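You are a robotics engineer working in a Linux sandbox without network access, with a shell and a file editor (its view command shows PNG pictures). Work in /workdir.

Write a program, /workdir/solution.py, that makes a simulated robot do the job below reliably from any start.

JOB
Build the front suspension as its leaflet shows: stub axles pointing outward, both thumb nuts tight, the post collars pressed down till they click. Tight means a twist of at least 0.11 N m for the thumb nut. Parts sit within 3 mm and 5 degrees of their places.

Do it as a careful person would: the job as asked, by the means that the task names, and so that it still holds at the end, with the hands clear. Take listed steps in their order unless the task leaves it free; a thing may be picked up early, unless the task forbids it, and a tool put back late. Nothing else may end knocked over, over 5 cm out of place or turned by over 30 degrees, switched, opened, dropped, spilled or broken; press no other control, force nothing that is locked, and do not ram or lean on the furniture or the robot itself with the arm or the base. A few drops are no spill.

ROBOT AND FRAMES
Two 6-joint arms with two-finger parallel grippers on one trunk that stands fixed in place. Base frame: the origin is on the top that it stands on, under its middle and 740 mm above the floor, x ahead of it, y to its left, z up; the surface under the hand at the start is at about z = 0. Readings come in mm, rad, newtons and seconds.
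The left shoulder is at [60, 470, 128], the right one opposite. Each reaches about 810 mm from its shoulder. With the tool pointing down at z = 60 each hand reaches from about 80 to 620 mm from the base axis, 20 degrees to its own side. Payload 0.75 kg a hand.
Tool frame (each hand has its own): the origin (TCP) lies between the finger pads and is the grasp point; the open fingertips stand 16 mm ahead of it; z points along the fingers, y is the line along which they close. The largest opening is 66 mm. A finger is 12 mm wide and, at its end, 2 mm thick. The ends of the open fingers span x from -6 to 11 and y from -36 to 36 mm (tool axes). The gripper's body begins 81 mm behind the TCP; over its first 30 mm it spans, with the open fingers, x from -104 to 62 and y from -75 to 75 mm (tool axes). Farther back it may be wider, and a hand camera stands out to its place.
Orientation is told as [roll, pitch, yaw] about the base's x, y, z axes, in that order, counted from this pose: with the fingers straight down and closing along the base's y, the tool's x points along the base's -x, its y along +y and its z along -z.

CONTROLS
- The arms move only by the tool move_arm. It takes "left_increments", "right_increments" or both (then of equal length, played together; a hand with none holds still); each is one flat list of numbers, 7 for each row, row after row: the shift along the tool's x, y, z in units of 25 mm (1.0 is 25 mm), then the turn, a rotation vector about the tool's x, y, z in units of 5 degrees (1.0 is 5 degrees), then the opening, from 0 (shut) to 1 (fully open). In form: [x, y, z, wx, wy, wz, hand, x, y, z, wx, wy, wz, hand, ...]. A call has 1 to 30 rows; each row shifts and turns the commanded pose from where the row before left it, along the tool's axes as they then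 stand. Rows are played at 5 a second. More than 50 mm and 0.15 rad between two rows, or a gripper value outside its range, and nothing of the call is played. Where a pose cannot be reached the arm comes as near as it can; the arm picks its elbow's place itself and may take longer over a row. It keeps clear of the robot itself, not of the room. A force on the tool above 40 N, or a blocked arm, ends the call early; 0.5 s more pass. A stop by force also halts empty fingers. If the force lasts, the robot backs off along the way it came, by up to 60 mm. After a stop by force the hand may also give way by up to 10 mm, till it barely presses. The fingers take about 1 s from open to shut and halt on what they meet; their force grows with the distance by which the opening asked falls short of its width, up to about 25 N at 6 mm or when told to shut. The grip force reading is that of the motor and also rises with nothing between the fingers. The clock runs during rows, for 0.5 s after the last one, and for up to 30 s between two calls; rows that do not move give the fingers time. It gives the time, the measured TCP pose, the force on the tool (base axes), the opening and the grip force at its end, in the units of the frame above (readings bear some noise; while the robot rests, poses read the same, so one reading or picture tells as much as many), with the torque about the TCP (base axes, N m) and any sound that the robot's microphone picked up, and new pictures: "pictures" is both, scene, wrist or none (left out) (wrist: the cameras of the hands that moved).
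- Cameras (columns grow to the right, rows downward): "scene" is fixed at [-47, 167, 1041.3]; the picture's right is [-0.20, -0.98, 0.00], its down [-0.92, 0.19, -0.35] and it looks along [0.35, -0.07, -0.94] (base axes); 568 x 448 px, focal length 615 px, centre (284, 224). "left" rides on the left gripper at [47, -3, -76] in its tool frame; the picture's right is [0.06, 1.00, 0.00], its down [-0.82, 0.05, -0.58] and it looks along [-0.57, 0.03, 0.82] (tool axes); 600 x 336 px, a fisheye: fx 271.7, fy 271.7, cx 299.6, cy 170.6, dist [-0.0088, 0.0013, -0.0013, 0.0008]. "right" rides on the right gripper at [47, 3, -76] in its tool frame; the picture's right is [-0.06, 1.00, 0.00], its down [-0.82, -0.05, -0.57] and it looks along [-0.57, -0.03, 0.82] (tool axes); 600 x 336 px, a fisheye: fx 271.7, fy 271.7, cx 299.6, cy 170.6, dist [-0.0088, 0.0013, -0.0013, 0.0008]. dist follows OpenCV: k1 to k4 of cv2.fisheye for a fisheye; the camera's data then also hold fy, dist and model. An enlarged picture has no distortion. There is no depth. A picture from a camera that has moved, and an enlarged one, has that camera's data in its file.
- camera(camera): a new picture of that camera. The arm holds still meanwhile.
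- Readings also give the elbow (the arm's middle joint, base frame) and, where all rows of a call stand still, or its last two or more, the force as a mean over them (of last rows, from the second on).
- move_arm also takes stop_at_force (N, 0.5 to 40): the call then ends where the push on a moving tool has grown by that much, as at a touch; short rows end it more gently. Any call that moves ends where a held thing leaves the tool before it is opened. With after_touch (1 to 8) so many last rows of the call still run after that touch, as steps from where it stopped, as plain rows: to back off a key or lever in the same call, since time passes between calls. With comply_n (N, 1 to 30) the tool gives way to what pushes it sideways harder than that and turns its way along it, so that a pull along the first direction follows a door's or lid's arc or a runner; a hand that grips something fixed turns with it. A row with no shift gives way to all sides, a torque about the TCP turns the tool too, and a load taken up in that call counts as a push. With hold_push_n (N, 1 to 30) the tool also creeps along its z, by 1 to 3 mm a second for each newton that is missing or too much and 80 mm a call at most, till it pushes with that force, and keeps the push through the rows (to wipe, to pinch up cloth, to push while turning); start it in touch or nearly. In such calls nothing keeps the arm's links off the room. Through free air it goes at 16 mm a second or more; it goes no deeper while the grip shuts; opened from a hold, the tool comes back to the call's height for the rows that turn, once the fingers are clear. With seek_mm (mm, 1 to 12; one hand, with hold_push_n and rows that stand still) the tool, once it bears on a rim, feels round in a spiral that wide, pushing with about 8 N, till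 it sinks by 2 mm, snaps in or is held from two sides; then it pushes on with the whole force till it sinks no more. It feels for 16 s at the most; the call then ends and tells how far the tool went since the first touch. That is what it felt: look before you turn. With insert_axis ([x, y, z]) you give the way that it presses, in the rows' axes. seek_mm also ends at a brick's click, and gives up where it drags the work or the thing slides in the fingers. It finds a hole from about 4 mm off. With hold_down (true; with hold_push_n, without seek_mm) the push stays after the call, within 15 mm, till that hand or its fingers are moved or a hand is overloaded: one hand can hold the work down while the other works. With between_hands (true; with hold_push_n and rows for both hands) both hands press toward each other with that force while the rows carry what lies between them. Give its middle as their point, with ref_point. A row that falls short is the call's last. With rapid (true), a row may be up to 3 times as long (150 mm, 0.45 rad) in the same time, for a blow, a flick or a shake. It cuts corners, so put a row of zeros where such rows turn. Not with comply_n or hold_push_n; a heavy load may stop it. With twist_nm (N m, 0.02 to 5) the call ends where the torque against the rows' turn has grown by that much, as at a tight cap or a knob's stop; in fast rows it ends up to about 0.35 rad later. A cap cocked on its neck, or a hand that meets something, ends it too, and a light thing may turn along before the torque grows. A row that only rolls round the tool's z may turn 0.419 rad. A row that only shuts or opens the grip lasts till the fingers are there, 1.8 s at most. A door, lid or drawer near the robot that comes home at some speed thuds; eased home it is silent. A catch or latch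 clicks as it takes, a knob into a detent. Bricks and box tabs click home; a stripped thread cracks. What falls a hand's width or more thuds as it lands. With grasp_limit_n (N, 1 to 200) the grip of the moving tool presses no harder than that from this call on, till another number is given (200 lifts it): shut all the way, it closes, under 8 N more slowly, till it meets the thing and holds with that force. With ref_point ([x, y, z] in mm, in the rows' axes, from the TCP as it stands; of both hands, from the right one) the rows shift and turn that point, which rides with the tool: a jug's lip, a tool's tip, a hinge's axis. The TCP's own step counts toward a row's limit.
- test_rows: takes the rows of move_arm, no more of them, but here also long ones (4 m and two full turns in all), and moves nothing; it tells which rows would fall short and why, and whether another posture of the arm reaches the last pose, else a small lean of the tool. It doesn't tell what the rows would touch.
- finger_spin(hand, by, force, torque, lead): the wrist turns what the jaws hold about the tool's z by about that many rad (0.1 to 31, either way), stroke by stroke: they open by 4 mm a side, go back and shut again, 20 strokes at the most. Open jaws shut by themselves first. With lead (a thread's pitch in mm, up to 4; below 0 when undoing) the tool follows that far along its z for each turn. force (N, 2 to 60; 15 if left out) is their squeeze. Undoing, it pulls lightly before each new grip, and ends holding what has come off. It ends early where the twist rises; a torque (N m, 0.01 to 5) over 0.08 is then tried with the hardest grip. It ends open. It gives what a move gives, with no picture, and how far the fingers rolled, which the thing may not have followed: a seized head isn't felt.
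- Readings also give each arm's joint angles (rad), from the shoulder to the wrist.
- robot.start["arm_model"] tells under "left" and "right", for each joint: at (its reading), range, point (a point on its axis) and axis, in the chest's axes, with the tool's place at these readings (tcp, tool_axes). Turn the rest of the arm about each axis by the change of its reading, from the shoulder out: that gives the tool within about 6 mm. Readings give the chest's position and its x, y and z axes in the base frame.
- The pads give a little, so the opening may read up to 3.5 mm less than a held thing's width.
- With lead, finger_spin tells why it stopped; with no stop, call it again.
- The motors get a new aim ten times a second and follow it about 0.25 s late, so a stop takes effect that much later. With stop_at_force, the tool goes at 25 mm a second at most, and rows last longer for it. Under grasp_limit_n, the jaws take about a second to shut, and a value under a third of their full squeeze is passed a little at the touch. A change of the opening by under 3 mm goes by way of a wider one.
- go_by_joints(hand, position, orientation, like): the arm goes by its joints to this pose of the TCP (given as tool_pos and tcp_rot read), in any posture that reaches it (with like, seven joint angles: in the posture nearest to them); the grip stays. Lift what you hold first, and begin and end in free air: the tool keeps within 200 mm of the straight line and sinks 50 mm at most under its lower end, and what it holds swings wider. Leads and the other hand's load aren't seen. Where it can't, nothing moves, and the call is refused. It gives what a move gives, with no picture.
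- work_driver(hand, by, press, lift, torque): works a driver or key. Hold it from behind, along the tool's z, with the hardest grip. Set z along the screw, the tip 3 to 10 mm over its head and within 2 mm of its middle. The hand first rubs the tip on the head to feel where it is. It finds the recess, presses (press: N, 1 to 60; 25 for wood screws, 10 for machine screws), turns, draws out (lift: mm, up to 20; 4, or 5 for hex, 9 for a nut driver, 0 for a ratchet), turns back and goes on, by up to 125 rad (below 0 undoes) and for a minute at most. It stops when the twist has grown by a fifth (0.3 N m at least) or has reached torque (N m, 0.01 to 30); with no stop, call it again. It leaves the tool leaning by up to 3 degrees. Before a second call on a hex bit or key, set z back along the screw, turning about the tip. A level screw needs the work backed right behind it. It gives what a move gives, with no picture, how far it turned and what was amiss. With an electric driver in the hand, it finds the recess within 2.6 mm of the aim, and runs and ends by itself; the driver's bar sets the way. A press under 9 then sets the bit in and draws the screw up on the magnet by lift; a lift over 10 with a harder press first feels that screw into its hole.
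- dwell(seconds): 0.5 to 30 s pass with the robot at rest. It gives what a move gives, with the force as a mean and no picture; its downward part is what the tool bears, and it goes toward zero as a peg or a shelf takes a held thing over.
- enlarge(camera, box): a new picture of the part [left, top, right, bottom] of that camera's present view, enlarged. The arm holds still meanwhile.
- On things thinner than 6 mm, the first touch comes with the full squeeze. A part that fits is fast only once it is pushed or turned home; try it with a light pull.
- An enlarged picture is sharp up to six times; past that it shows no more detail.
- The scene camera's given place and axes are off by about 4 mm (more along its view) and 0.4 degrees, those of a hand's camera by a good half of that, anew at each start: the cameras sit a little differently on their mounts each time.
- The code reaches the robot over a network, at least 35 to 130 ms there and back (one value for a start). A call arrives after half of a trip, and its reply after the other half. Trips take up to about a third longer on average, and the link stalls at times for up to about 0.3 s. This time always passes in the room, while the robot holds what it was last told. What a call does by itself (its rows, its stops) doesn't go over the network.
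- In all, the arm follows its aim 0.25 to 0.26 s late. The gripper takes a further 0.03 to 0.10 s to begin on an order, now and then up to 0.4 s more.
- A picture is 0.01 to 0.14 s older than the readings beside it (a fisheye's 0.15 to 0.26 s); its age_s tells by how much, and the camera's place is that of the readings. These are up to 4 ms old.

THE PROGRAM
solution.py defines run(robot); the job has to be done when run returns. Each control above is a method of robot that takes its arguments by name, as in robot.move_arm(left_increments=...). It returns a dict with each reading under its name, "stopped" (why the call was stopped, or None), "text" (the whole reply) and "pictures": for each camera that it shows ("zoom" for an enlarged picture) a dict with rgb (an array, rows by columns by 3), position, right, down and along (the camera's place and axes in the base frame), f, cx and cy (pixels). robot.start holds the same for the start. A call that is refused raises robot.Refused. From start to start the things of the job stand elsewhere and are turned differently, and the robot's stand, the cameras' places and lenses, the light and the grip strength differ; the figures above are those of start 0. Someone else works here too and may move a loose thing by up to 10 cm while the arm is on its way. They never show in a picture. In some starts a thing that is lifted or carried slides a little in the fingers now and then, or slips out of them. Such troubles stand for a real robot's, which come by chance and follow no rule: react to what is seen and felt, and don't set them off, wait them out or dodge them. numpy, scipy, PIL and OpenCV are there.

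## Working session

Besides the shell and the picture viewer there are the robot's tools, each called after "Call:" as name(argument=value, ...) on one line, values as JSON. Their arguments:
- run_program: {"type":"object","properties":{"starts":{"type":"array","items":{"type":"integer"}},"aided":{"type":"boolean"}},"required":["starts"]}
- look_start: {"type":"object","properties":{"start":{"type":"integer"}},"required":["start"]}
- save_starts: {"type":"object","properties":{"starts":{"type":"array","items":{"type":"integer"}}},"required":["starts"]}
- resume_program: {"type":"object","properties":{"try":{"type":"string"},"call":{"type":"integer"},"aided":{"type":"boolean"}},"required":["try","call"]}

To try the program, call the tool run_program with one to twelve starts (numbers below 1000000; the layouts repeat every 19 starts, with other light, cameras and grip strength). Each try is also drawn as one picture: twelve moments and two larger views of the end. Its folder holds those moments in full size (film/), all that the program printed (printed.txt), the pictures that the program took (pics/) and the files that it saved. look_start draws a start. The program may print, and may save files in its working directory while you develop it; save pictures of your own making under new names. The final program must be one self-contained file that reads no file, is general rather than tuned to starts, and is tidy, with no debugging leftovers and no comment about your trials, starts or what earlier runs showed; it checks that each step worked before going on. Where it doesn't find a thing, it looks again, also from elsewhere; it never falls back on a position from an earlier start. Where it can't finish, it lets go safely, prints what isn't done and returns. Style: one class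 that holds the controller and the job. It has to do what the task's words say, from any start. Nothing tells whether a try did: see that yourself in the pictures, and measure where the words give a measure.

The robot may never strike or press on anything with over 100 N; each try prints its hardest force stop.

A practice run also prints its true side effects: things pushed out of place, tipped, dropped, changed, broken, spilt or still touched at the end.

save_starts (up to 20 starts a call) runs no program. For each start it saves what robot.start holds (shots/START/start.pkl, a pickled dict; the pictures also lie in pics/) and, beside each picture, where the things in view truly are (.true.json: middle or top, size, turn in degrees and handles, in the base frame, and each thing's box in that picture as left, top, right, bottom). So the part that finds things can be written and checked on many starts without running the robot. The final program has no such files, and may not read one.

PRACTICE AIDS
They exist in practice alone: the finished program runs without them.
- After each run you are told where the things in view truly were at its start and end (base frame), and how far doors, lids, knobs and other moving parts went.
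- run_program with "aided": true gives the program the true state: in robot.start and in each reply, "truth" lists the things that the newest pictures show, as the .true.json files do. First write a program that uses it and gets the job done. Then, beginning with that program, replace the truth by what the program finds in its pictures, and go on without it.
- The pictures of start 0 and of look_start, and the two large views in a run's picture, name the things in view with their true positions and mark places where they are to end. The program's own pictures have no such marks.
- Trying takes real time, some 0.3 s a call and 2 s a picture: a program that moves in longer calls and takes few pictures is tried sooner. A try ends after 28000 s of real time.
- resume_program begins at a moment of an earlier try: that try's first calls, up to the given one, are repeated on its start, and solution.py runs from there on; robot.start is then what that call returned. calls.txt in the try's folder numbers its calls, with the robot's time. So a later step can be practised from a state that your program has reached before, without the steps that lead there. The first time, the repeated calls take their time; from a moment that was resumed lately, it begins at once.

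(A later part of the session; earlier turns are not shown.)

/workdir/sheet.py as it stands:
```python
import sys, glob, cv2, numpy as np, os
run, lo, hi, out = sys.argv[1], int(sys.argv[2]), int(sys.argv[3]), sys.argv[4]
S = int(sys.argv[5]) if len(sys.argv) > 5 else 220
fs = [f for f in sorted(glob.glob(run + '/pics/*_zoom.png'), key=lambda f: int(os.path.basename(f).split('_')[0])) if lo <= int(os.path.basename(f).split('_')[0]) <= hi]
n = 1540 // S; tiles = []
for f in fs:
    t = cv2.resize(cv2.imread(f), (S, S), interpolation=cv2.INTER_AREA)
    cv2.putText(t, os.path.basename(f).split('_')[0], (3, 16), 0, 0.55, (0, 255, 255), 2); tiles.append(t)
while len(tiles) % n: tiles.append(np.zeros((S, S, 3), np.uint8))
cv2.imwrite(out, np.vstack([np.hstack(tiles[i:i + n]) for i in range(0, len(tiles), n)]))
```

Call:
run_program(starts=[138,139,140,141,142,143,144,145,146,147,148,149], aided=false)

```text
start 138: the program ran to its end; ended at 1522 s after 906 calls; force stops 0; side effects: none; picture: runs/037_start138/film.png
truly, at the start (base frame, mm): riser block middle [373.0, 160.0, 4.0], turned 20.0 degrees; lower wishbone middle [169.0, 284.0, 23.0], turned -168.0 degrees; left steering block middle [107.0, 128.0, 9.0], turned 49.0 degrees; kingpin spring middle [389.0, -68.0, 6.0], turned 109.0 degrees; upper wishbone middle [354.0, 262.0, 4.0], turned 58.0 degrees; riser block middle [211.0, -251.0, 4.0], turned 171.0 degrees; lower wishbone middle [264.0, 109.0, 23.0], turned -139.0 degrees; right steering block middle [335.0, -175.0, 9.0], turned -171.0 degrees; kingpin spring middle [175.0, 148.0, 6.0], turned 177.0 degrees; upper wishbone middle [326.0, -272.0, 4.0], turned -59.0 degrees; cross brace middle [457.0, -231.0, 4.0],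 turned 170.0 degrees; foam bumper middle [316.0, 392.0, 11.0], turned -161.0 degrees; bumper plate middle [462.0, -334.0, 4.0], turned -149.0 degrees; thumb nut middle [61.0, 68.0, 6.0], turned -23.0 degrees; post collar middle [177.0, -76.0, 5.0], turned -58.0 degrees; thumb nut middle [233.0, -131.0, 6.0], turned -178.0 degrees
truly, at the end (base frame, mm): riser block middle [317.0, 34.0, 27.0], turned 90.0 degrees; lower wishbone middle [317.0, -43.0, 53.0], turned -90.0 degrees; left steering block middle [329.0, 100.0, 47.0], turned -90.0 degrees; kingpin spring middle [317.0, -72.0, 59.0], turned 82.0 degrees; upper wishbone middle [317.0, 63.0, 70.0], turned 90.0 degrees; riser block middle [317.0, -14.0, 27.0], turned 90.0 degrees; lower wishbone middle [317.0, 63.0, 53.0], turned 90.0 degrees; right steering block middle [329.0, -80.0, 47.0], turned -90.0 degrees; kingpin spring middle [317.0, 92.0, 59.0], turned 47.0 degrees; upper wishbone middle [317.0, -43.0, 70.0], turned -90.0 degrees; cross brace middle [333.0, 10.0, 78.0], turned -90.0 degrees; foam bumper middle [252.0, 10.0, 34.0], turned -90.0 degrees; bumper plate middle [255.0, 10.0, 49.0], turned -90.0 degrees; thumb nut middle [333.0, -14.0, 87.0], turned 84.0 degrees; post collar middle [255.0, -20.0, 58.0], turned -148.0 degrees; thumb nut middle [333.0, 34.0, 87.0], turned -175.0 degrees
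The front suspension is built.

start 139: the program ran to its end; ended at 1967 s after 1110 calls; force stops 0; side effects: none; picture: runs/037_start139/film.png
truly, at the start (base frame, mm): riser block middle [263.0, -8.0, 4.0], turned -23.0 degrees; lower wishbone middle [381.0, 169.0, 23.0], turned 118.0 degrees; left steering block middle [273.0, 381.0, 9.0], turned -45.0 degrees; kingpin spring middle [160.0, 206.0, 6.0], turned -21.0 degrees; upper wishbone middle [263.0, 208.0, 4.0], turned 108.0 degrees; riser block middle [443.0, -50.0, 4.0], turned -129.0 degrees; lower wishbone middle [62.0, -111.0, 23.0], turned -133.0 degrees; right steering block middle [325.0, 84.0, 9.0], turned -52.0 degrees; kingpin spring middle [455.0, 0.0, 6.0], turned -17.0 degrees; upper wishbone middle [320.0, -302.0, 4.0], turned -83.0 degrees; cross brace middle [164.0, -174.0, 4.0], turned 171.0 degrees; foam bumper middle [457.0, 280.0, 11.0], turned -17.0 degrees; bumper plate middle [368.0, -135.0, 4.0], turned 168.0 degrees; thumb nut middle [152.0, 58.0, 6.0], turned 94.0 degrees; post collar middle [194.0, 87.0, 5.0], turned -62.0 degrees; thumb nut middle [338.0, -196.0, 6.0], turned 164.0 degrees
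truly, at the end (base frame, mm): riser block middle [367.0, 34.0, 27.0], turned 90.0 degrees; lower wishbone middle [367.0, 63.0, 53.0], turned 90.0 degrees; left steering block middle [379.0, 100.0, 47.0], turned -90.0 degrees; kingpin spring middle [367.0, -72.0, 59.0], turned 22.0 degrees; upper wishbone middle [367.0, 63.0, 70.0], turned 90.0 degrees; riser block middle [367.0, -14.0, 27.0], turned 90.0 degrees; lower wishbone middle [367.0, -43.0, 53.0], turned -90.0 degrees; right steering block middle [379.0, -80.0, 47.0], turned -91.0 degrees; kingpin spring middle [367.0, 92.0, 59.0], turned -95.0 degrees; upper wishbone middle [367.0, -43.0, 70.0], turned -90.0 degrees; cross brace middle [383.0, 10.0, 78.0], turned -90.0 degrees; foam bumper middle [302.0, 10.0, 34.0], turned -90.0 degrees; bumper plate middle [305.0, 10.0, 49.0], turned -90.0 degrees; thumb nut middle [383.0, 34.0, 87.0], turned 52.0 degrees; post collar middle [305.0, -20.0, 58.0], turned -152.0 degrees; thumb nut middle [383.0, -14.0, 87.0], turned 97.0 degrees
The front suspension is built.

start 140: the program ran to its end; ended at 1761 s after 1029 calls; force stops 0; side effects: none; picture: runs/037_start140/film.png
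truly, at the start (base frame, mm): riser block middle [269.0, 125.0, 4.0], turned 120.0 degrees; lower wishbone middle [455.0, -39.0, 23.0], turned -99.0 degrees; left steering block middle [386.0, -70.0, 9.0], turned -114.0 degrees; kingpin spring middle [307.0, 303.0, 6.0], turned -159.0 degrees; upper wishbone middle [314.0, 204.0, 4.0], turned 122.0 degrees; riser block middle [165.0, -27.0, 4.0], turned -48.0 degrees; lower wishbone middle [171.0, -168.0, 23.0], turned 160.0 degrees; right steering block middle [326.0, -135.0, 9.0], turned -89.0 degrees; kingpin spring middle [300.0, -84.0, 6.0], turned 12.0 degrees; upper wishbone middle [347.0, -244.0, 4.0], turned -89.0 degrees; cross brace middle [441.0, -183.0, 4.0], turned -158.0 degrees; foam bumper middle [418.0, 379.0, 11.0], turned -150.0 degrees; bumper plate middle [394.0, 130.0, 4.0], turned -3.0 degrees; thumb nut middle [203.0, 217.0, 6.0], turned -65.0 degrees; post collar middle [220.0, 91.0, 5.0], turned 143.0 degrees; thumb nut middle [235.0, -100.0, 6.0], turned -89.0 degrees
truly, at the end (base frame, mm): riser block middle [367.0, 34.0, 27.0], turned 90.0 degrees; lower wishbone middle [367.0, 63.0, 53.0], turned 90.0 degrees; left steering block middle [379.0, 100.0, 47.0], turned -90.0 degrees; kingpin spring middle [367.0, -71.0, 59.0], turned -102.0 degrees; upper wishbone middle [367.0, 63.0, 70.0], turned 90.0 degrees; riser block middle [367.0, -14.0, 27.0], turned -90.0 degrees; lower wishbone middle [367.0, -43.0, 53.0], turned -90.0 degrees; right steering block middle [379.0, -80.0, 47.0], turned -90.0 degrees; kingpin spring middle [367.0, 92.0, 59.0], turned -60.0 degrees; upper wishbone middle [367.0, -42.0, 70.0], turned -90.0 degrees; cross brace middle [383.0, 10.0, 78.0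], turned 90.0 degrees; foam bumper middle [302.0, 10.0, 34.0], turned -90.0 degrees; bumper plate middle [305.0, 10.0, 49.0], turned 90.0 degrees; thumb nut middle [383.0, -14.0, 87.0], turned -152.0 degrees; post collar middle [305.0, -20.0, 58.0], turned 56.0 degrees; thumb nut middle [383.0, 34.0, 87.0], turned -50.0 degrees
The front suspension is built.

start 141: the program ran to its end; ended at 2022 s after 1120 calls; force stops 0; side effects: none; picture: runs/037_start141/film.png
truly, at the start (base frame, mm): riser block middle [233.0, 173.0, 4.0], turned 5.0 degrees; lower wishbone middle [-29.0, 125.0, 23.0], turned -174.0 degrees; left steering block middle [291.0, 119.0, 9.0], turned -26.0 degrees; kingpin spring middle [184.0, 187.0, 6.0], turned -129.0 degrees; upper wishbone middle [209.0, 279.0, 4.0], turned 70.0 degrees; riser block middle [17.0, -240.0, 4.0], turned -171.0 degrees; lower wishbone middle [147.0, -310.0, 23.0], turned -123.0 degrees; right steering block middle [183.0, -190.0, 9.0], turned -175.0 degrees; kingpin spring middle [162.0, -89.0, 6.0], turned -179.0 degrees; upper wishbone middle [324.0, -184.0, 4.0], turned -100.0 degrees; cross brace middle [257.0, -88.0, 4.0], turned -171.0 degrees; foam bumper middle [326.0, 386.0, 11.0], turned -79.0 degrees; bumper plate middle [452.0, -247.0, 4.0], turned -14.0 degrees; thumb nut middle [64.0, 65.0, 6.0], turned -2.0 degrees; post collar middle [179.0, 104.0, 5.0], turned -120.0 degrees; thumb nut middle [245.0, -276.0, 6.0], turned 156.0 degrees
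truly, at the end (base frame, mm): riser block middle [267.0, 34.0, 27.0], turned 90.0 degrees; lower wishbone middle [267.0, 63.0, 53.0], turned 90.0 degrees; left steering block middle [278.0, 100.0, 47.0], turned -89.0 degrees; kingpin spring middle [266.0, 92.0, 59.0], turned 99.0 degrees; upper wishbone middle [267.0, -42.0, 70.0], turned -90.0 degrees; riser block middle [267.0, -14.0, 27.0], turned 90.0 degrees; lower wishbone middle [267.0, -43.0, 53.0], turned -90.0 degrees; right steering block middle [279.0, -80.0, 47.0], turned -90.0 degrees; kingpin spring middle [267.0, -73.0, 59.0], turned -127.0 degrees; upper wishbone middle [267.0, 63.0, 70.0], turned 90.0 degrees; cross brace middle [283.0, 10.0, 78.0], turned -90.0 degrees; foam bumper middle [202.0, 11.0, 34.0], turned -90.0 degrees; bumper plate middle [205.0, 10.0, 49.0], turned 90.0 degrees; thumb nut middle [283.0, 34.0, 87.0], turned -141.0 degrees; post collar middle [205.0, 40.0, 58.0], turned 129.0 degrees; thumb nut middle [283.0, -14.0, 87.0], turned 142.0 degrees
The front suspension is built.

start 142: the program ran to its end; ended at 1634 s after 940 calls; force stops 0; side effects: none; picture: runs/037_start142/film.png
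truly, at the start (base frame, mm): riser block middle [315.0, 142.0, 4.0], turned -100.0 degrees; lower wishbone middle [218.0, 169.0, 23.0], turned 180.0 degrees; left steering block middle [119.0, 176.0, 9.0], turned -98.0 degrees; kingpin spring middle [238.0, -72.0, 6.0], turned 32.0 degrees; upper wishbone middle [398.0, 217.0, 4.0], turned 90.0 degrees; riser block middle [386.0, -129.0, 4.0], turned -14.0 degrees; lower wishbone middle [136.0, -242.0, 23.0], turned -42.0 degrees; right steering block middle [397.0, 91.0, 9.0], turned -67.0 degrees; kingpin spring middle [189.0, -159.0, 6.0], turned 101.0 degrees; upper wishbone middle [254.0, -261.0, 4.0], turned -107.0 degrees; cross brace middle [241.0, -365.0, 4.0], turned -12.0 degrees; foam bumper middle [510.0, 341.0, 11.0], turned -100.0 degrees; bumper plate middle [385.0, -220.0, 4.0], turned -146.0 degrees; thumb nut middle [103.0, -26.0, 6.0], turned -150.0 degrees; post collar middle [182.0, 10.0, 5.0], turned 162.0 degrees; thumb nut middle [149.0, -159.0, 6.0], turned 68.0 degrees
truly, at the end (base frame, mm): riser block middle [317.0, 34.0, 27.0], turned -90.0 degrees; lower wishbone middle [317.0, 63.0, 53.0], turned 90.0 degrees; left steering block middle [328.0, 101.0, 47.0], turned -89.0 degrees; kingpin spring middle [316.0, 93.0, 59.0], turned 47.0 degrees; upper wishbone middle [316.0, 63.0, 70.0], turned 90.0 degrees; riser block middle [317.0, -14.0, 27.0], turned -90.0 degrees; lower wishbone middle [317.0, -43.0, 53.0], turned -90.0 degrees; right steering block middle [328.0, -80.0, 47.0], turned -91.0 degrees; kingpin spring middle [316.0, -72.0, 59.0], turned 149.0 degrees; upper wishbone middle [317.0, -43.0, 70.0], turned -90.0 degrees; cross brace middle [333.0, 10.0, 78.0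], turned 90.0 degrees; foam bumper middle [252.0, 10.0, 34.0], turned -90.0 degrees; bumper plate middle [255.0, 10.0, 49.0], turned 90.0 degrees; thumb nut middle [333.0, 34.0, 87.0], turned 171.0 degrees; post collar middle [255.0, 40.0, 58.0], turned 57.0 degrees; thumb nut middle [333.0, -14.0, 87.0], turned 36.0 degrees
The front suspension is built.

start 143: the program ran to its end; ended at 1508 s after 855 calls; force stops 0; side effects: none; picture: runs/037_start143/film.png
truly, at the start (base frame, mm): riser block middle [401.0, 275.0, 4.0], turned -95.0 degrees; lower wishbone middle [208.0, 337.0, 23.0], turned 118.0 degrees; left steering block middle [239.0, 91.0, 9.0], turned 26.0 degrees; kingpin spring middle [170.0, 246.0, 6.0], turned -69.0 degrees; upper wishbone middle [275.0, 224.0, 4.0], turned 82.0 degrees; riser block middle [442.0, 110.0, 4.0], turned 94.0 degrees; lower wishbone middle [386.0, -121.0, 23.0], turned -38.0 degrees; right steering block middle [522.0, -309.0, 9.0], turned 140.0 degrees; kingpin spring middle [272.0, 157.0, 6.0], turned -18.0 degrees; upper wishbone middle [360.0, -300.0, 4.0], turned -98.0 degrees; cross brace middle [396.0, -210.0, 4.0], turned -68.0 degrees; foam bumper middle [429.0, 383.0, 11.0], turned -117.0 degrees; bumper plate middle [244.0, -255.0, 4.0], turned 177.0 degrees; thumb nut middle [331.0, 178.0, 6.0], turned 119.0 degrees; post collar middle [253.0, -14.0, 5.0], turned -90.0 degrees; thumb nut middle [238.0, -108.0, 6.0], turned -148.0 degrees
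truly, at the end (base frame, mm): riser block middle [367.0, -14.0, 27.0], turned -90.0 degrees; lower wishbone middle [367.0, -43.0, 53.0], turned -90.0 degrees; left steering block middle [379.0, 100.0, 47.0], turned -90.0 degrees; kingpin spring middle [367.0, -72.0, 59.0], turned -98.0 degrees; upper wishbone middle [367.0, 63.0, 70.0], turned 90.0 degrees; riser block middle [367.0, 34.0, 27.0], turned -90.0 degrees; lower wishbone middle [367.0, 63.0, 53.0], turned 90.0 degrees; right steering block middle [379.0, -80.0, 47.0], turned -90.0 degrees; kingpin spring middle [367.0, 92.0, 59.0], turned -147.0 degrees; upper wishbone middle [367.0, -42.0, 70.0], turned -90.0 degrees; cross brace middle [383.0, 10.0, 78.0], turned -90.0 degrees; foam bumper middle [302.0, 10.0, 34.0], turned -90.0 degrees; bumper plate middle [305.0, 10.0, 49.0], turned -90.0 degrees; thumb nut middle [383.0, 34.0, 87.0], turned 89.0 degrees; post collar middle [305.0, 40.0, 58.0], turned -179.0 degrees; thumb nut middle [383.0, -14.0, 87.0], turned -131.0 degrees
The front suspension is built.

start 144: the program ran to its end; ended at 1621 s after 948 calls; force stops 0; side effects: none; picture: runs/037_start144/film.png
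truly, at the start (base frame, mm): riser block middle [208.0, 87.0, 4.0], turned 154.0 degrees; lower wishbone middle [378.0, 283.0, 23.0], turned -131.0 degrees; left steering block middle [220.0, 384.0, 9.0], turned 85.0 degrees; kingpin spring middle [414.0, 155.0, 6.0], turned -27.0 degrees; upper wishbone middle [288.0, 363.0, 4.0], turned 90.0 degrees; riser block middle [285.0, 28.0, 4.0], turned 121.0 degrees; lower wishbone middle [195.0, -202.0, 23.0], turned 6.0 degrees; right steering block middle [194.0, -117.0, 9.0], turned -132.0 degrees; kingpin spring middle [391.0, -147.0, 6.0], turned 56.0 degrees; upper wishbone middle [321.0, -105.0, 4.0], turned -75.0 degrees; cross brace middle [108.0, 27.0, 4.0], turned -152.0 degrees; foam bumper middle [448.0, 422.0, 11.0], turned 12.0 degrees; bumper plate middle [380.0, 84.0, 4.0], turned 93.0 degrees; thumb nut middle [76.0, 172.0, 6.0], turned -160.0 degrees; post collar middle [240.0, 274.0, 5.0], turned 175.0 degrees; thumb nut middle [156.0, 86.0, 6.0], turned 149.0 degrees
truly, at the end (base frame, mm): riser block middle [317.0, 184.0, 27.0], turned -90.0 degrees; lower wishbone middle [317.0, 213.0, 53.0], turned 90.0 degrees; left steering block middle [329.0, 250.0, 47.0], turned -90.0 degrees; kingpin spring middle [318.0, 242.0, 59.0], turned -38.0 degrees; upper wishbone middle [317.0, 213.0, 70.0], turned 90.0 degrees; riser block middle [317.0, 136.0, 27.0], turned -89.0 degrees; lower wishbone middle [317.0, 107.0, 53.0], turned -90.0 degrees; right steering block middle [328.0, 70.0, 47.0], turned -91.0 degrees; kingpin spring middle [316.0, 77.0, 59.0], turned 109.0 degrees; upper wishbone middle [317.0, 107.0, 70.0], turned -90.0 degrees; cross brace middle [333.0, 160.0, 78.0], turned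 90.0 degrees; foam bumper middle [252.0, 160.0, 34.0], turned -90.0 degrees; bumper plate middle [255.0, 160.0, 49.0], turned 90.0 degrees; thumb nut middle [333.0, 136.0, 87.0], turned -179.0 degrees; post collar middle [255.0, 190.0, 58.0], turned 88.0 degrees; thumb nut middle [333.0, 184.0, 87.0], turned 128.0 degrees
The front suspension is built.

start 145: the program ran to its end; ended at 1818 s after 1057 calls; force stops 0; side effects: none; picture: runs/037_start145/film.png
truly, at the start (base frame, mm): riser block middle [189.0, 200.0, 4.0], turned 78.0 degrees; lower wishbone middle [162.0, 340.0, 23.0], turned 136.0 degrees; left steering block middle [262.0, -137.0, 9.0], turned -90.0 degrees; kingpin spring middle [79.0, 53.0, 6.0], turned 128.0 degrees; upper wishbone middle [329.0, 237.0, 4.0], turned 110.0 degrees; riser block middle [409.0, -201.0, 4.0], turned -30.0 degrees; lower wishbone middle [62.0, -160.0, 23.0], turned -88.0 degrees; right steering block middle [204.0, -216.0, 9.0], turned 76.0 degrees; kingpin spring middle [208.0, -4.0, 6.0], turned -140.0 degrees; upper wishbone middle [280.0, -236.0, 4.0], turned -119.0 degrees; cross brace middle [535.0, -204.0, 4.0], turned -178.0 degrees; foam bumper middle [312.0, 365.0, 11.0], turned -67.0 degrees; bumper plate middle [369.0, -125.0, 4.0], turned 155.0 degrees; thumb nut middle [135.0, 45.0, 6.0], turned 78.0 degrees; post collar middle [166.0, 80.0, 5.0], turned -66.0 degrees; thumb nut middle [98.0, -85.0, 6.0], turned -63.0 degrees
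truly, at the end (base frame, mm): riser block middle [317.0, 84.0, 27.0], turned 90.0 degrees; lower wishbone middle [317.0, 113.0, 53.0], turned 90.0 degrees; left steering block middle [329.0, 150.0, 47.0], turned -91.0 degrees; kingpin spring middle [317.0, -23.0, 59.0], turned 178.0 degrees; upper wishbone middle [317.0, 113.0, 70.0], turned 90.0 degrees; riser block middle [317.0, 36.0, 27.0], turned -90.0 degrees; lower wishbone middle [317.0, 7.0, 53.0], turned -90.0 degrees; right steering block middle [329.0, -30.0, 47.0], turned -90.0 degrees; kingpin spring middle [317.0, 142.0, 59.0], turned 97.0 degrees; upper wishbone middle [317.0, 7.0, 70.0], turned -90.0 degrees; cross brace middle [333.0, 60.0, 78.0], turned -90.0 degrees; foam bumper middle [252.0, 60.0, 34.0], turned -90.0 degrees; bumper plate middle [255.0, 60.0, 49.0], turned 90.0 degrees; thumb nut middle [333.0, 84.0, 87.0], turned 62.0 degrees; post collar middle [255.0, 30.0, 58.0], turned -153.0 degrees; thumb nut middle [333.0, 36.0, 87.0], turned -99.0 degrees
The front suspension is built.

start 146: the program ran to its end; ended at 1279 s after 751 calls; force stops 0; side effects: none; picture: runs/037_start146/film.png
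truly, at the start (base frame, mm): riser block middle [273.0, 318.0, 4.0], turned 12.0 degrees; lower wishbone middle [326.0, -152.0, 23.0], turned -18.0 degrees; left steering block middle [429.0, 349.0, 9.0], turned -105.0 degrees; kingpin spring middle [519.0, 239.0, 6.0], turned -179.0 degrees; upper wishbone middle [390.0, 206.0, 4.0], turned 73.0 degrees; riser block middle [446.0, -73.0, 4.0], turned 177.0 degrees; lower wishbone middle [233.0, -228.0, 23.0], turned -89.0 degrees; right steering block middle [415.0, -168.0, 9.0], turned -166.0 degrees; kingpin spring middle [371.0, -89.0, 6.0], turned 20.0 degrees; upper wishbone middle [298.0, -260.0, 4.0], turned -93.0 degrees; cross brace middle [222.0, -350.0, 4.0], turned 93.0 degrees; foam bumper middle [87.0, 274.0, 11.0], turned 74.0 degrees; bumper plate middle [412.0, -302.0, 4.0], turned -148.0 degrees; thumb nut middle [291.0, 258.0, 6.0], turned 22.0 degrees; post collar middle [216.0, 96.0, 5.0], turned 29.0 degrees; thumb nut middle [175.0, -20.0, 6.0], turned 95.0 degrees
truly, at the end (base frame, mm): riser block middle [367.0, -14.0, 27.0], turned 89.0 degrees; lower wishbone middle [366.0, 63.0, 53.0], turned 90.0 degrees; left steering block middle [379.0, 100.0, 47.0], turned -90.0 degrees; kingpin spring middle [366.0, 92.0, 59.0], turned -46.0 degrees; upper wishbone middle [367.0, 63.0, 70.0], turned 90.0 degrees; riser block middle [367.0, 34.0, 27.0], turned 90.0 degrees; lower wishbone middle [367.0, -43.0, 53.0], turned -90.0 degrees; right steering block middle [378.0, -81.0, 47.0], turned -94.0 degrees; kingpin spring middle [366.0, -73.0, 59.0], turned 69.0 degrees; upper wishbone middle [367.0, -43.0, 70.0], turned -90.0 degrees; cross brace middle [383.0, 10.0, 78.0], turned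 -90.0 degrees; foam bumper middle [87.0, 274.0, 11.0], turned 74.0 degrees; bumper plate middle [412.0, -302.0, 4.0], turned -148.0 degrees; thumb nut middle [368.0, -78.0, 8.0], turned -38.0 degrees; post collar middle [216.0, 96.0, 5.0], turned 29.0 degrees; thumb nut middle [383.0, 34.0, 87.0], turned 57.0 degrees
Not done: the thumb nut lies where or how it cannot be picked; still to be fitted: thumb nut, foam bumper, bumper plate, post collar, post collar

start 147: the program ran to its end; ended at 1690 s after 958 calls; force stops 0; side effects: none; picture: runs/037_start147/film.png
truly, at the start (base frame, mm): riser block middle [309.0, 135.0, 4.0], turned -15.0 degrees; lower wishbone middle [275.0, 348.0, 23.0], turned 47.0 degrees; left steering block middle [463.0, 186.0, 9.0], turned 27.0 degrees; upper wishbone middle [377.0, 346.0, 4.0], turned 108.0 degrees; riser block middle [285.0, 252.0, 4.0], turned 112.0 degrees; lower wishbone middle [165.0, -204.0, 23.0], turned 124.0 degrees; right steering block middle [391.0, -262.0, 9.0], turned 121.0 degrees; kingpin spring middle [298.0, 45.0, 6.0], turned 166.0 degrees; upper wishbone middle [463.0, -117.0, 4.0], turned -94.0 degrees; cross brace middle [114.0, 3.0, 4.0], turned -2.0 degrees; foam bumper middle [581.0, 368.0, 11.0], turned -21.0 degrees; bumper plate middle [352.0, -78.0, 4.0], turned 166.0 degrees; thumb nut middle [336.0, 239.0, 6.0], turned -64.0 degrees; post collar middle [275.0, -3.0, 5.0], turned -80.0 degrees; thumb nut middle [262.0, -78.0, 6.0], turned -62.0 degrees; post collar middle [244.0, 112.0, 5.0], turned 123.0 degrees
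truly, at the end (base frame, mm): riser block middle [417.0, 84.0, 27.0], turned 90.0 degrees; lower wishbone middle [417.0, 113.0, 53.0], turned 90.0 degrees; left steering block middle [429.0, 151.0, 47.0], turned -90.0 degrees; kingpin spring middle [417.0, -22.0, 59.0], turned 113.0 degrees; upper wishbone middle [417.0, 113.0, 70.0], turned 90.0 degrees; riser block middle [417.0, 36.0, 27.0], turned 90.0 degrees; lower wishbone middle [417.0, 7.0, 53.0], turned -90.0 degrees; right steering block middle [429.0, -30.0, 47.0], turned -90.0 degrees; kingpin spring middle [417.0, 142.0, 59.0], turned -142.0 degrees; upper wishbone middle [417.0, 8.0, 70.0], turned -90.0 degrees; cross brace middle [433.0, 60.0, 78.0], turned -90.0 degrees; foam bumper middle [352.0, 60.0, 34.0], turned -90.0 degrees; bumper plate middle [355.0, 60.0, 49.0], turned -90.0 degrees; thumb nut middle [433.0, 84.0, 87.0], turned -99.0 degrees; post collar middle [355.0, 30.0, 58.0], turned -173.0 degrees; thumb nut middle [433.0, 36.0, 87.0], turned -23.0 degrees
The front suspension is built.

start 148: the program ran to its end; ended at 1795 s after 1054 calls; force stops 0; side effects: none; picture: runs/037_start148/film.png
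truly, at the start (base frame, mm): riser block middle [341.0, 380.0, 4.0], turned 157.0 degrees; lower wishbone middle [132.0, 115.0, 23.0], turned 82.0 degrees; left steering block middle [349.0, 164.0, 9.0], turned -59.0 degrees; kingpin spring middle [465.0, 95.0, 6.0], turned 78.0 degrees; upper wishbone middle [228.0, 170.0, 4.0], turned 116.0 degrees; riser block middle [260.0, 0.0, 4.0], turned -10.0 degrees; lower wishbone middle [467.0, -262.0, 23.0], turned -35.0 degrees; right steering block middle [436.0, -91.0, 9.0], turned -58.0 degrees; kingpin spring middle [283.0, 96.0, 6.0], turned -22.0 degrees; upper wishbone middle [252.0, -288.0, 4.0], turned -114.0 degrees; cross brace middle [246.0, -178.0, 4.0], turned -54.0 degrees; foam bumper middle [493.0, 319.0, 11.0], turned 135.0 degrees; bumper plate middle [102.0, -88.0, 4.0], turned -50.0 degrees; thumb nut middle [211.0, 103.0, 6.0], turned -95.0 degrees; post collar middle [246.0, -54.0, 5.0], turned -96.0 degrees; thumb nut middle [194.0, -99.0, 6.0], turned -116.0 degrees
truly, at the end (base frame, mm): riser block middle [367.0, -14.0, 27.0], turned 90.0 degrees; lower wishbone middle [367.0, 63.0, 53.0], turned 90.0 degrees; left steering block middle [378.0, 101.0, 47.0], turned -88.0 degrees; kingpin spring middle [366.0, -73.0, 59.0], turned -98.0 degrees; upper wishbone middle [367.0, 63.0, 70.0], turned 90.0 degrees; riser block middle [367.0, 34.0, 27.0], turned 90.0 degrees; lower wishbone middle [367.0, -43.0, 53.0], turned -90.0 degrees; right steering block middle [379.0, -80.0, 47.0], turned -90.0 degrees; kingpin spring middle [367.0, 92.0, 59.0], turned -148.0 degrees; upper wishbone middle [367.0, -43.0, 70.0], turned -90.0 degrees; cross brace middle [383.0, 10.0, 78.0], turned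 -90.0 degrees; foam bumper middle [302.0, 10.0, 34.0], turned -90.0 degrees; bumper plate middle [305.0, 10.0, 49.0], turned -90.0 degrees; thumb nut middle [383.0, 34.0, 87.0], turned -138.0 degrees; post collar middle [305.0, 40.0, 58.0], turned 175.0 degrees; thumb nut middle [383.0, -14.0, 87.0], turned -144.0 degrees
The front suspension is built.

start 149: the program ran to its end; ended at 1545 s after 917 calls; force stops 0; side effects: none; picture: runs/037_start149/film.png
truly, at the start (base frame, mm): riser block middle [206.0, 287.0, 4.0], turned -76.0 degrees; lower wishbone middle [1.0, 191.0, 23.0], turned -138.0 degrees; left steering block middle [230.0, 382.0, 9.0], turned -46.0 degrees; kingpin spring middle [357.0, 28.0, 6.0], turned 178.0 degrees; upper wishbone middle [118.0, 224.0, 4.0], turned 56.0 degrees; riser block middle [197.0, -184.0, 4.0], turned 3.0 degrees; lower wishbone middle [111.0, -167.0, 23.0], turned 139.0 degrees; right steering block middle [423.0, -262.0, 9.0], turned 113.0 degrees; kingpin spring middle [301.0, -81.0, 6.0], turned -81.0 degrees; upper wishbone middle [258.0, -282.0, 4.0], turned -80.0 degrees; cross brace middle [299.0, -156.0, 4.0], turned 109.0 degrees; foam bumper middle [256.0, 194.0, 11.0], turned -95.0 degrees; bumper plate middle [362.0, -135.0, 4.0], turned 104.0 degrees; thumb nut middle [66.0, 31.0, 6.0], turned -64.0 degrees; post collar middle [165.0, 95.0, 5.0], turned -70.0 degrees; thumb nut middle [99.0, -76.0, 6.0], turned -41.0 degrees
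truly, at the end (base frame, mm): riser block middle [267.0, -14.0, 27.0], turned -90.0 degrees; lower wishbone middle [267.0, -43.0, 53.0], turned -90.0 degrees; left steering block middle [278.0, 100.0, 47.0], turned -89.0 degrees; kingpin spring middle [266.0, 91.0, 59.0], turned 170.0 degrees; upper wishbone middle [267.0, 63.0, 70.0], turned 90.0 degrees; riser block middle [267.0, 34.0, 27.0], turned -90.0 degrees; lower wishbone middle [267.0, 63.0, 53.0], turned 90.0 degrees; right steering block middle [279.0, -80.0, 47.0], turned -90.0 degrees; kingpin spring middle [267.0, -72.0, 59.0], turned -67.0 degrees; upper wishbone middle [267.0, -43.0, 70.0], turned -90.0 degrees; cross brace middle [283.0, 10.0, 78.0], turned 90.0 degrees; foam bumper middle [202.0, 10.0, 34.0], turned -90.0 degrees; bumper plate middle [205.0, 10.0, 49.0], turned 90.0 degrees; thumb nut middle [283.0, -14.0, 87.0], turned 83.0 degrees; post collar middle [205.0, 40.0, 58.0], turned -154.0 degrees; thumb nut middle [283.0, 34.0, 87.0], turned -61.0 degrees
The front suspension is built.
```

```bash
cd /workdir && cp solution.py old/solution_037.py && cp -r src old/src_037 && ls runs/037_start146 runs/037_start146/film && cat runs/037_start146/printed.txt && grep -n -i "thud\|left the tool\|heard" runs/037_start146/calls.txt | head; sed -n 640,760p runs/037_start146/calls.txt | cut -c1-150; ls runs/037_start146/pics | grep png | tail -70 | tr '\n' ' '
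```

```text
runs/037_start146:
calls.txt
film
film.png
pics
printed.txt
solution.py

runs/037_start146/film:
00_0s.png
01_44s.png
02_86s.png
03_137s.png
04_204s.png
05_288s.png
06_449s.png
07_627s.png
08_823s.png
09_970s.png
10_1137s.png
11_1279s.png
Not done: the thumb nut lies where or how it cannot be picked; still to be fitted: thumb nut, foam bumper, bumper plate, post collar, post collar
640 1089.4 s move_arm
641 1090.3 s move_arm
642 1091.3 s move_arm
643 1092.4 s move_arm
644 1093.6 s move_arm
645 1094.5 s move_arm
646 1099.7 s move_arm
647 1100.6 s move_arm
648 1101.6 s move_arm
649 1102.5 s move_arm
650 1103.5 s move_arm
651 1104.5 s move_arm
652 1109.6 s move_arm
653 1110.6 s move_arm
654 1111.5 s move_arm
655 1112.5 s move_arm
656 1113.8 s move_arm
657 1115.2 s move_arm
658 1116.3 s move_arm
659 1117.3 s move_arm
660 1122.5 s move_arm
661 1123.4 s move_arm
662 1124.4 s move_arm
663 1125.3 s move_arm
664 1126.7 s move_arm
665 1127.8 s move_arm
666 1128.8 s move_arm
667 1134.4 s move_arm
668 1135.3 s move_arm
669 1136.3 s move_arm
670 1137.2 s move_arm
671 1138.6 s move_arm
672 1139.7 s move_arm
673 1140.7 s move_arm
674 1145.1 s move_arm
675 1145.9 s go_by_joints
676 1146.9 s move_arm
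677 1147.8 s move_arm
678 1148.6 s move_arm
679 1149.9 s move_arm
680 1151.3 s move_arm
681 1152.4 s move_arm
682 1153.4 s move_arm
683 1158.0 s move_arm
684 1158.7 s go_by_joints
685 1159.7 s move_arm
686 1160.7 s move_arm
687 1161.4 s move_arm
688 1162.8 s move_arm
689 1164.1 s move_arm
690 1165.1 s move_arm
691 1166.0 s move_arm
692 1169.9 s move_arm
693 1170.7 s go_by_joints
694 1171.6 s move_arm
695 1172.6 s move_arm
696 1173.3 s move_arm
697 1174.3 s move_arm
698 1175.2 s move_arm
699 1179.2 s move_arm
700 1179.9 s go_by_joints
701 1180.9 s move_arm
702 1181.8 s move_arm
703 1182.6 s move_arm
704 1184.4 s move_arm
705 1185.4 s dwell
706 1185.4 s enlarge
707 1190.9 s move_arm
708 1191.9 s dwell
709 1192.0 s enlarge
710 1193.9 s move_arm
711 1195.6 s move_arm
712 1197.0 s move_arm
713 1198.3 s move_arm
714 1199.7 s move_arm
715 1200.8 s move_arm
716 1202.8 s move_arm
717 1203.9 s dwell
718 1203.9 s enlarge
719 1208.4 s move_arm
720 1209.4 s dwell
721 1209.4 s enlarge
722 1211.1 s move_arm
723 1212.1 s dwell
724 1212.2 s enlarge
725 1213.7 s move_arm
726 1215.1 s move_arm
727 1216.9 s move_arm
728 1218.4 s move_arm
729 1220.0 s move_arm
730 1220.9 s move_arm
731 1221.9 s move_arm
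732 1223.5 s move_arm
733 1224.5 s dwell
734 1224.5 s enlarge
735 1225.9 s move_arm
736 1226.8 s move_arm
737 1228.6 s move_arm
738 1232.0 s move_arm
739 1236.5 s move_arm
740 1237.5 s dwell
741 1237.6 s enlarge
742 1243.7 s move_arm
743 1244.8 s dwell
744 1244.8 s enlarge
745 1248.8 s move_arm
746 1249.8 s dwell
747 1249.9 s enlarge
748 1274.6 s go_by_joints
749 1275.5 s move_arm
750 1276.3 s go_by_joints
751 1278.9 s move_arm
228_zoom.png 231_zoom.png 241_zoom.png 252_zoom.png 257_zoom.png 260_zoom.png 273_zoom.png 277_zoom.png 285_zoom.png 289_zoom.png 292_zoom.png 304_zoom.png 309_zoom.png 320_zoom.png 323_zoom.png 327_zoom.png 339_zoom.png 344_zoom.png 353_zoom.png 356_zoom.png 359_zoom.png 372_zoom.png 375_zoom.png 381_zoom.png 385_zoom.png 393_zoom.png 403_zoom.png 408_zoom.png 411_zoom.png 423_zoom.png 426_zoom.png 428_zoom.png 433_zoom.png 440_zoom.png 443_zoom.png 446_zoom.png 458_zoom.png 461_zoom.png 463_zoom.png 467_zoom.png 473_zoom.png 476_zoom.png 479_zoom.png 486_zoom.png 500_zoom.png 504_zoom.png 512_zoom.png 515_zoom.png 518_zoom.png 530_zoom.png 533_zoom.png 542_zoom.png 546_zoom.png 549_zoom.png 561_zoom.png 565_zoom.png 574_zoom.png 577_zoom.png 580_zoom.png 592_zoom.png 595_zoom.png 761_zoom.png 764_zoom.png 774_zoom.png 777_zoom.png 780_zoom.png 790_zoom.png 797_zoom.png 800_zoom.png 803_zoom.png 
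```

View /workdir/runs/037_start146/film.png

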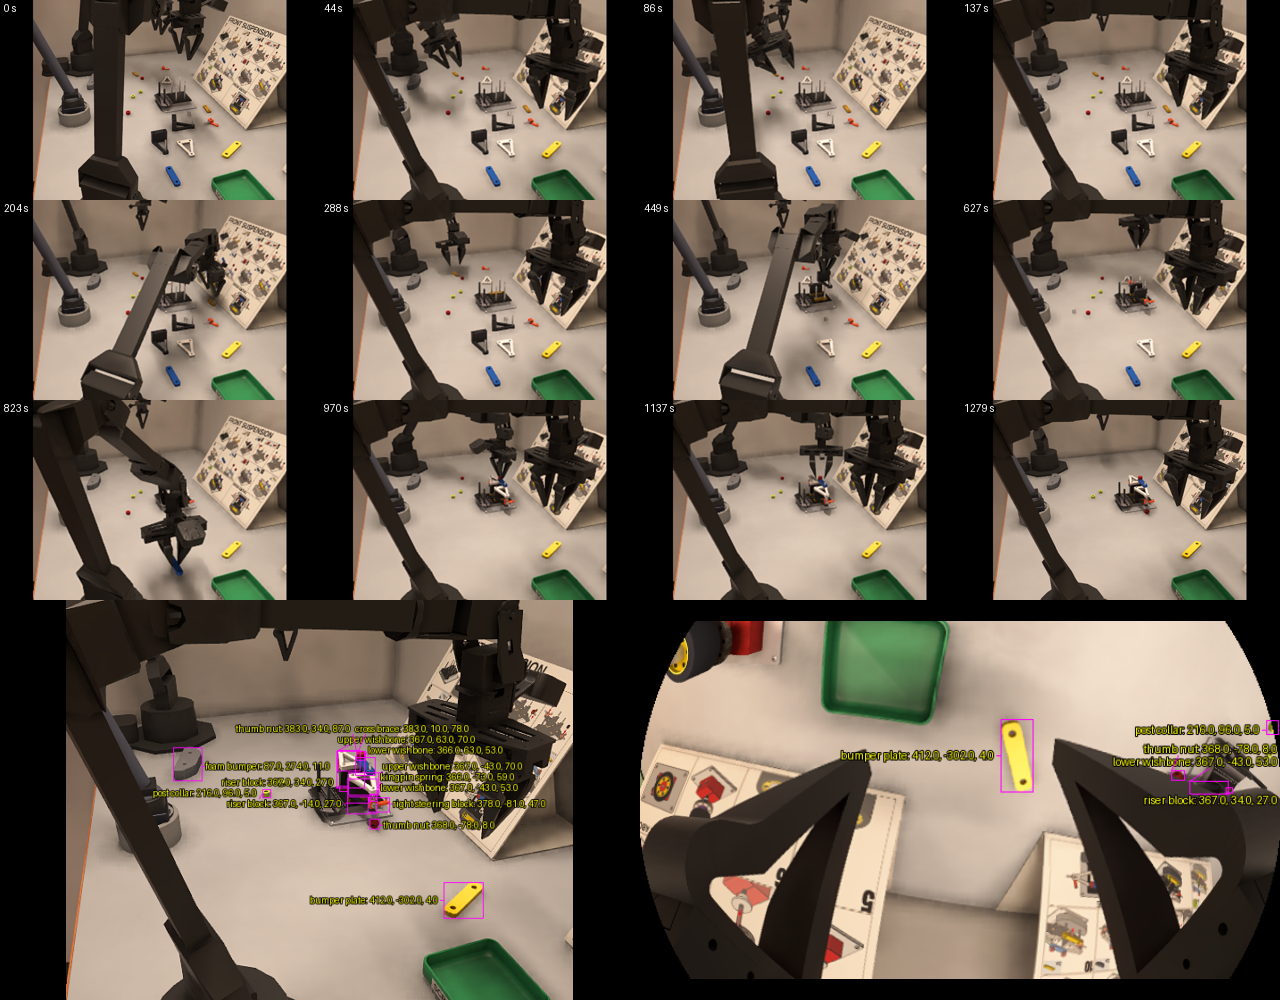

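```bash
cd /workdir && export OMP_NUM_THREADS=1 && ls runs/037_start146/pics | grep png | sed 's/_.*//' | sort -n | tail -22 | tr '\n' ' '; python sheet.py runs/037_start146 761 2000 tmp/s146.png 300; sed -n 705,751p runs/037_start146/calls.txt | tr '\n' ';'
```

```text
518 530 533 542 546 549 561 565 574 577 580 592 595 761 764 774 777 780 790 797 800 803 705 1185.4 s dwell;706 1185.4 s enlarge;707 1190.9 s move_arm;708 1191.9 s dwell;709 1192.0 s enlarge;710 1193.9 s move_arm;711 1195.6 s move_arm;712 1197.0 s move_arm;713 1198.3 s move_arm;714 1199.7 s move_arm;715 1200.8 s move_arm;716 1202.8 s move_arm;717 1203.9 s dwell;718 1203.9 s enlarge;719 1208.4 s move_arm;720 1209.4 s dwell;721 1209.4 s enlarge;722 1211.1 s move_arm;723 1212.1 s dwell;724 1212.2 s enlarge;725 1213.7 s move_arm;726 1215.1 s move_arm;727 1216.9 s move_arm;728 1218.4 s move_arm;729 1220.0 s move_arm;730 1220.9 s move_arm;731 1221.9 s move_arm;732 1223.5 s move_arm;733 1224.5 s dwell;734 1224.5 s enlarge;735 1225.9 s move_arm;736 1226.8 s move_arm;737 1228.6 s move_arm;738 1232.0 s move_arm;739 1236.5 s move_arm;740 1237.5 s dwell;741 1237.6 s enlarge;742 1243.7 s move_arm;743 1244.8 s dwell;744 1244.8 s enlarge;745 1248.8 s move_arm;746 1249.8 s dwell;747 1249.9 s enlarge;748 1274.6 s go_by_joints;749 1275.5 s move_arm;750 1276.3 s go_by_joints;751 1278.9 s move_arm;
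```

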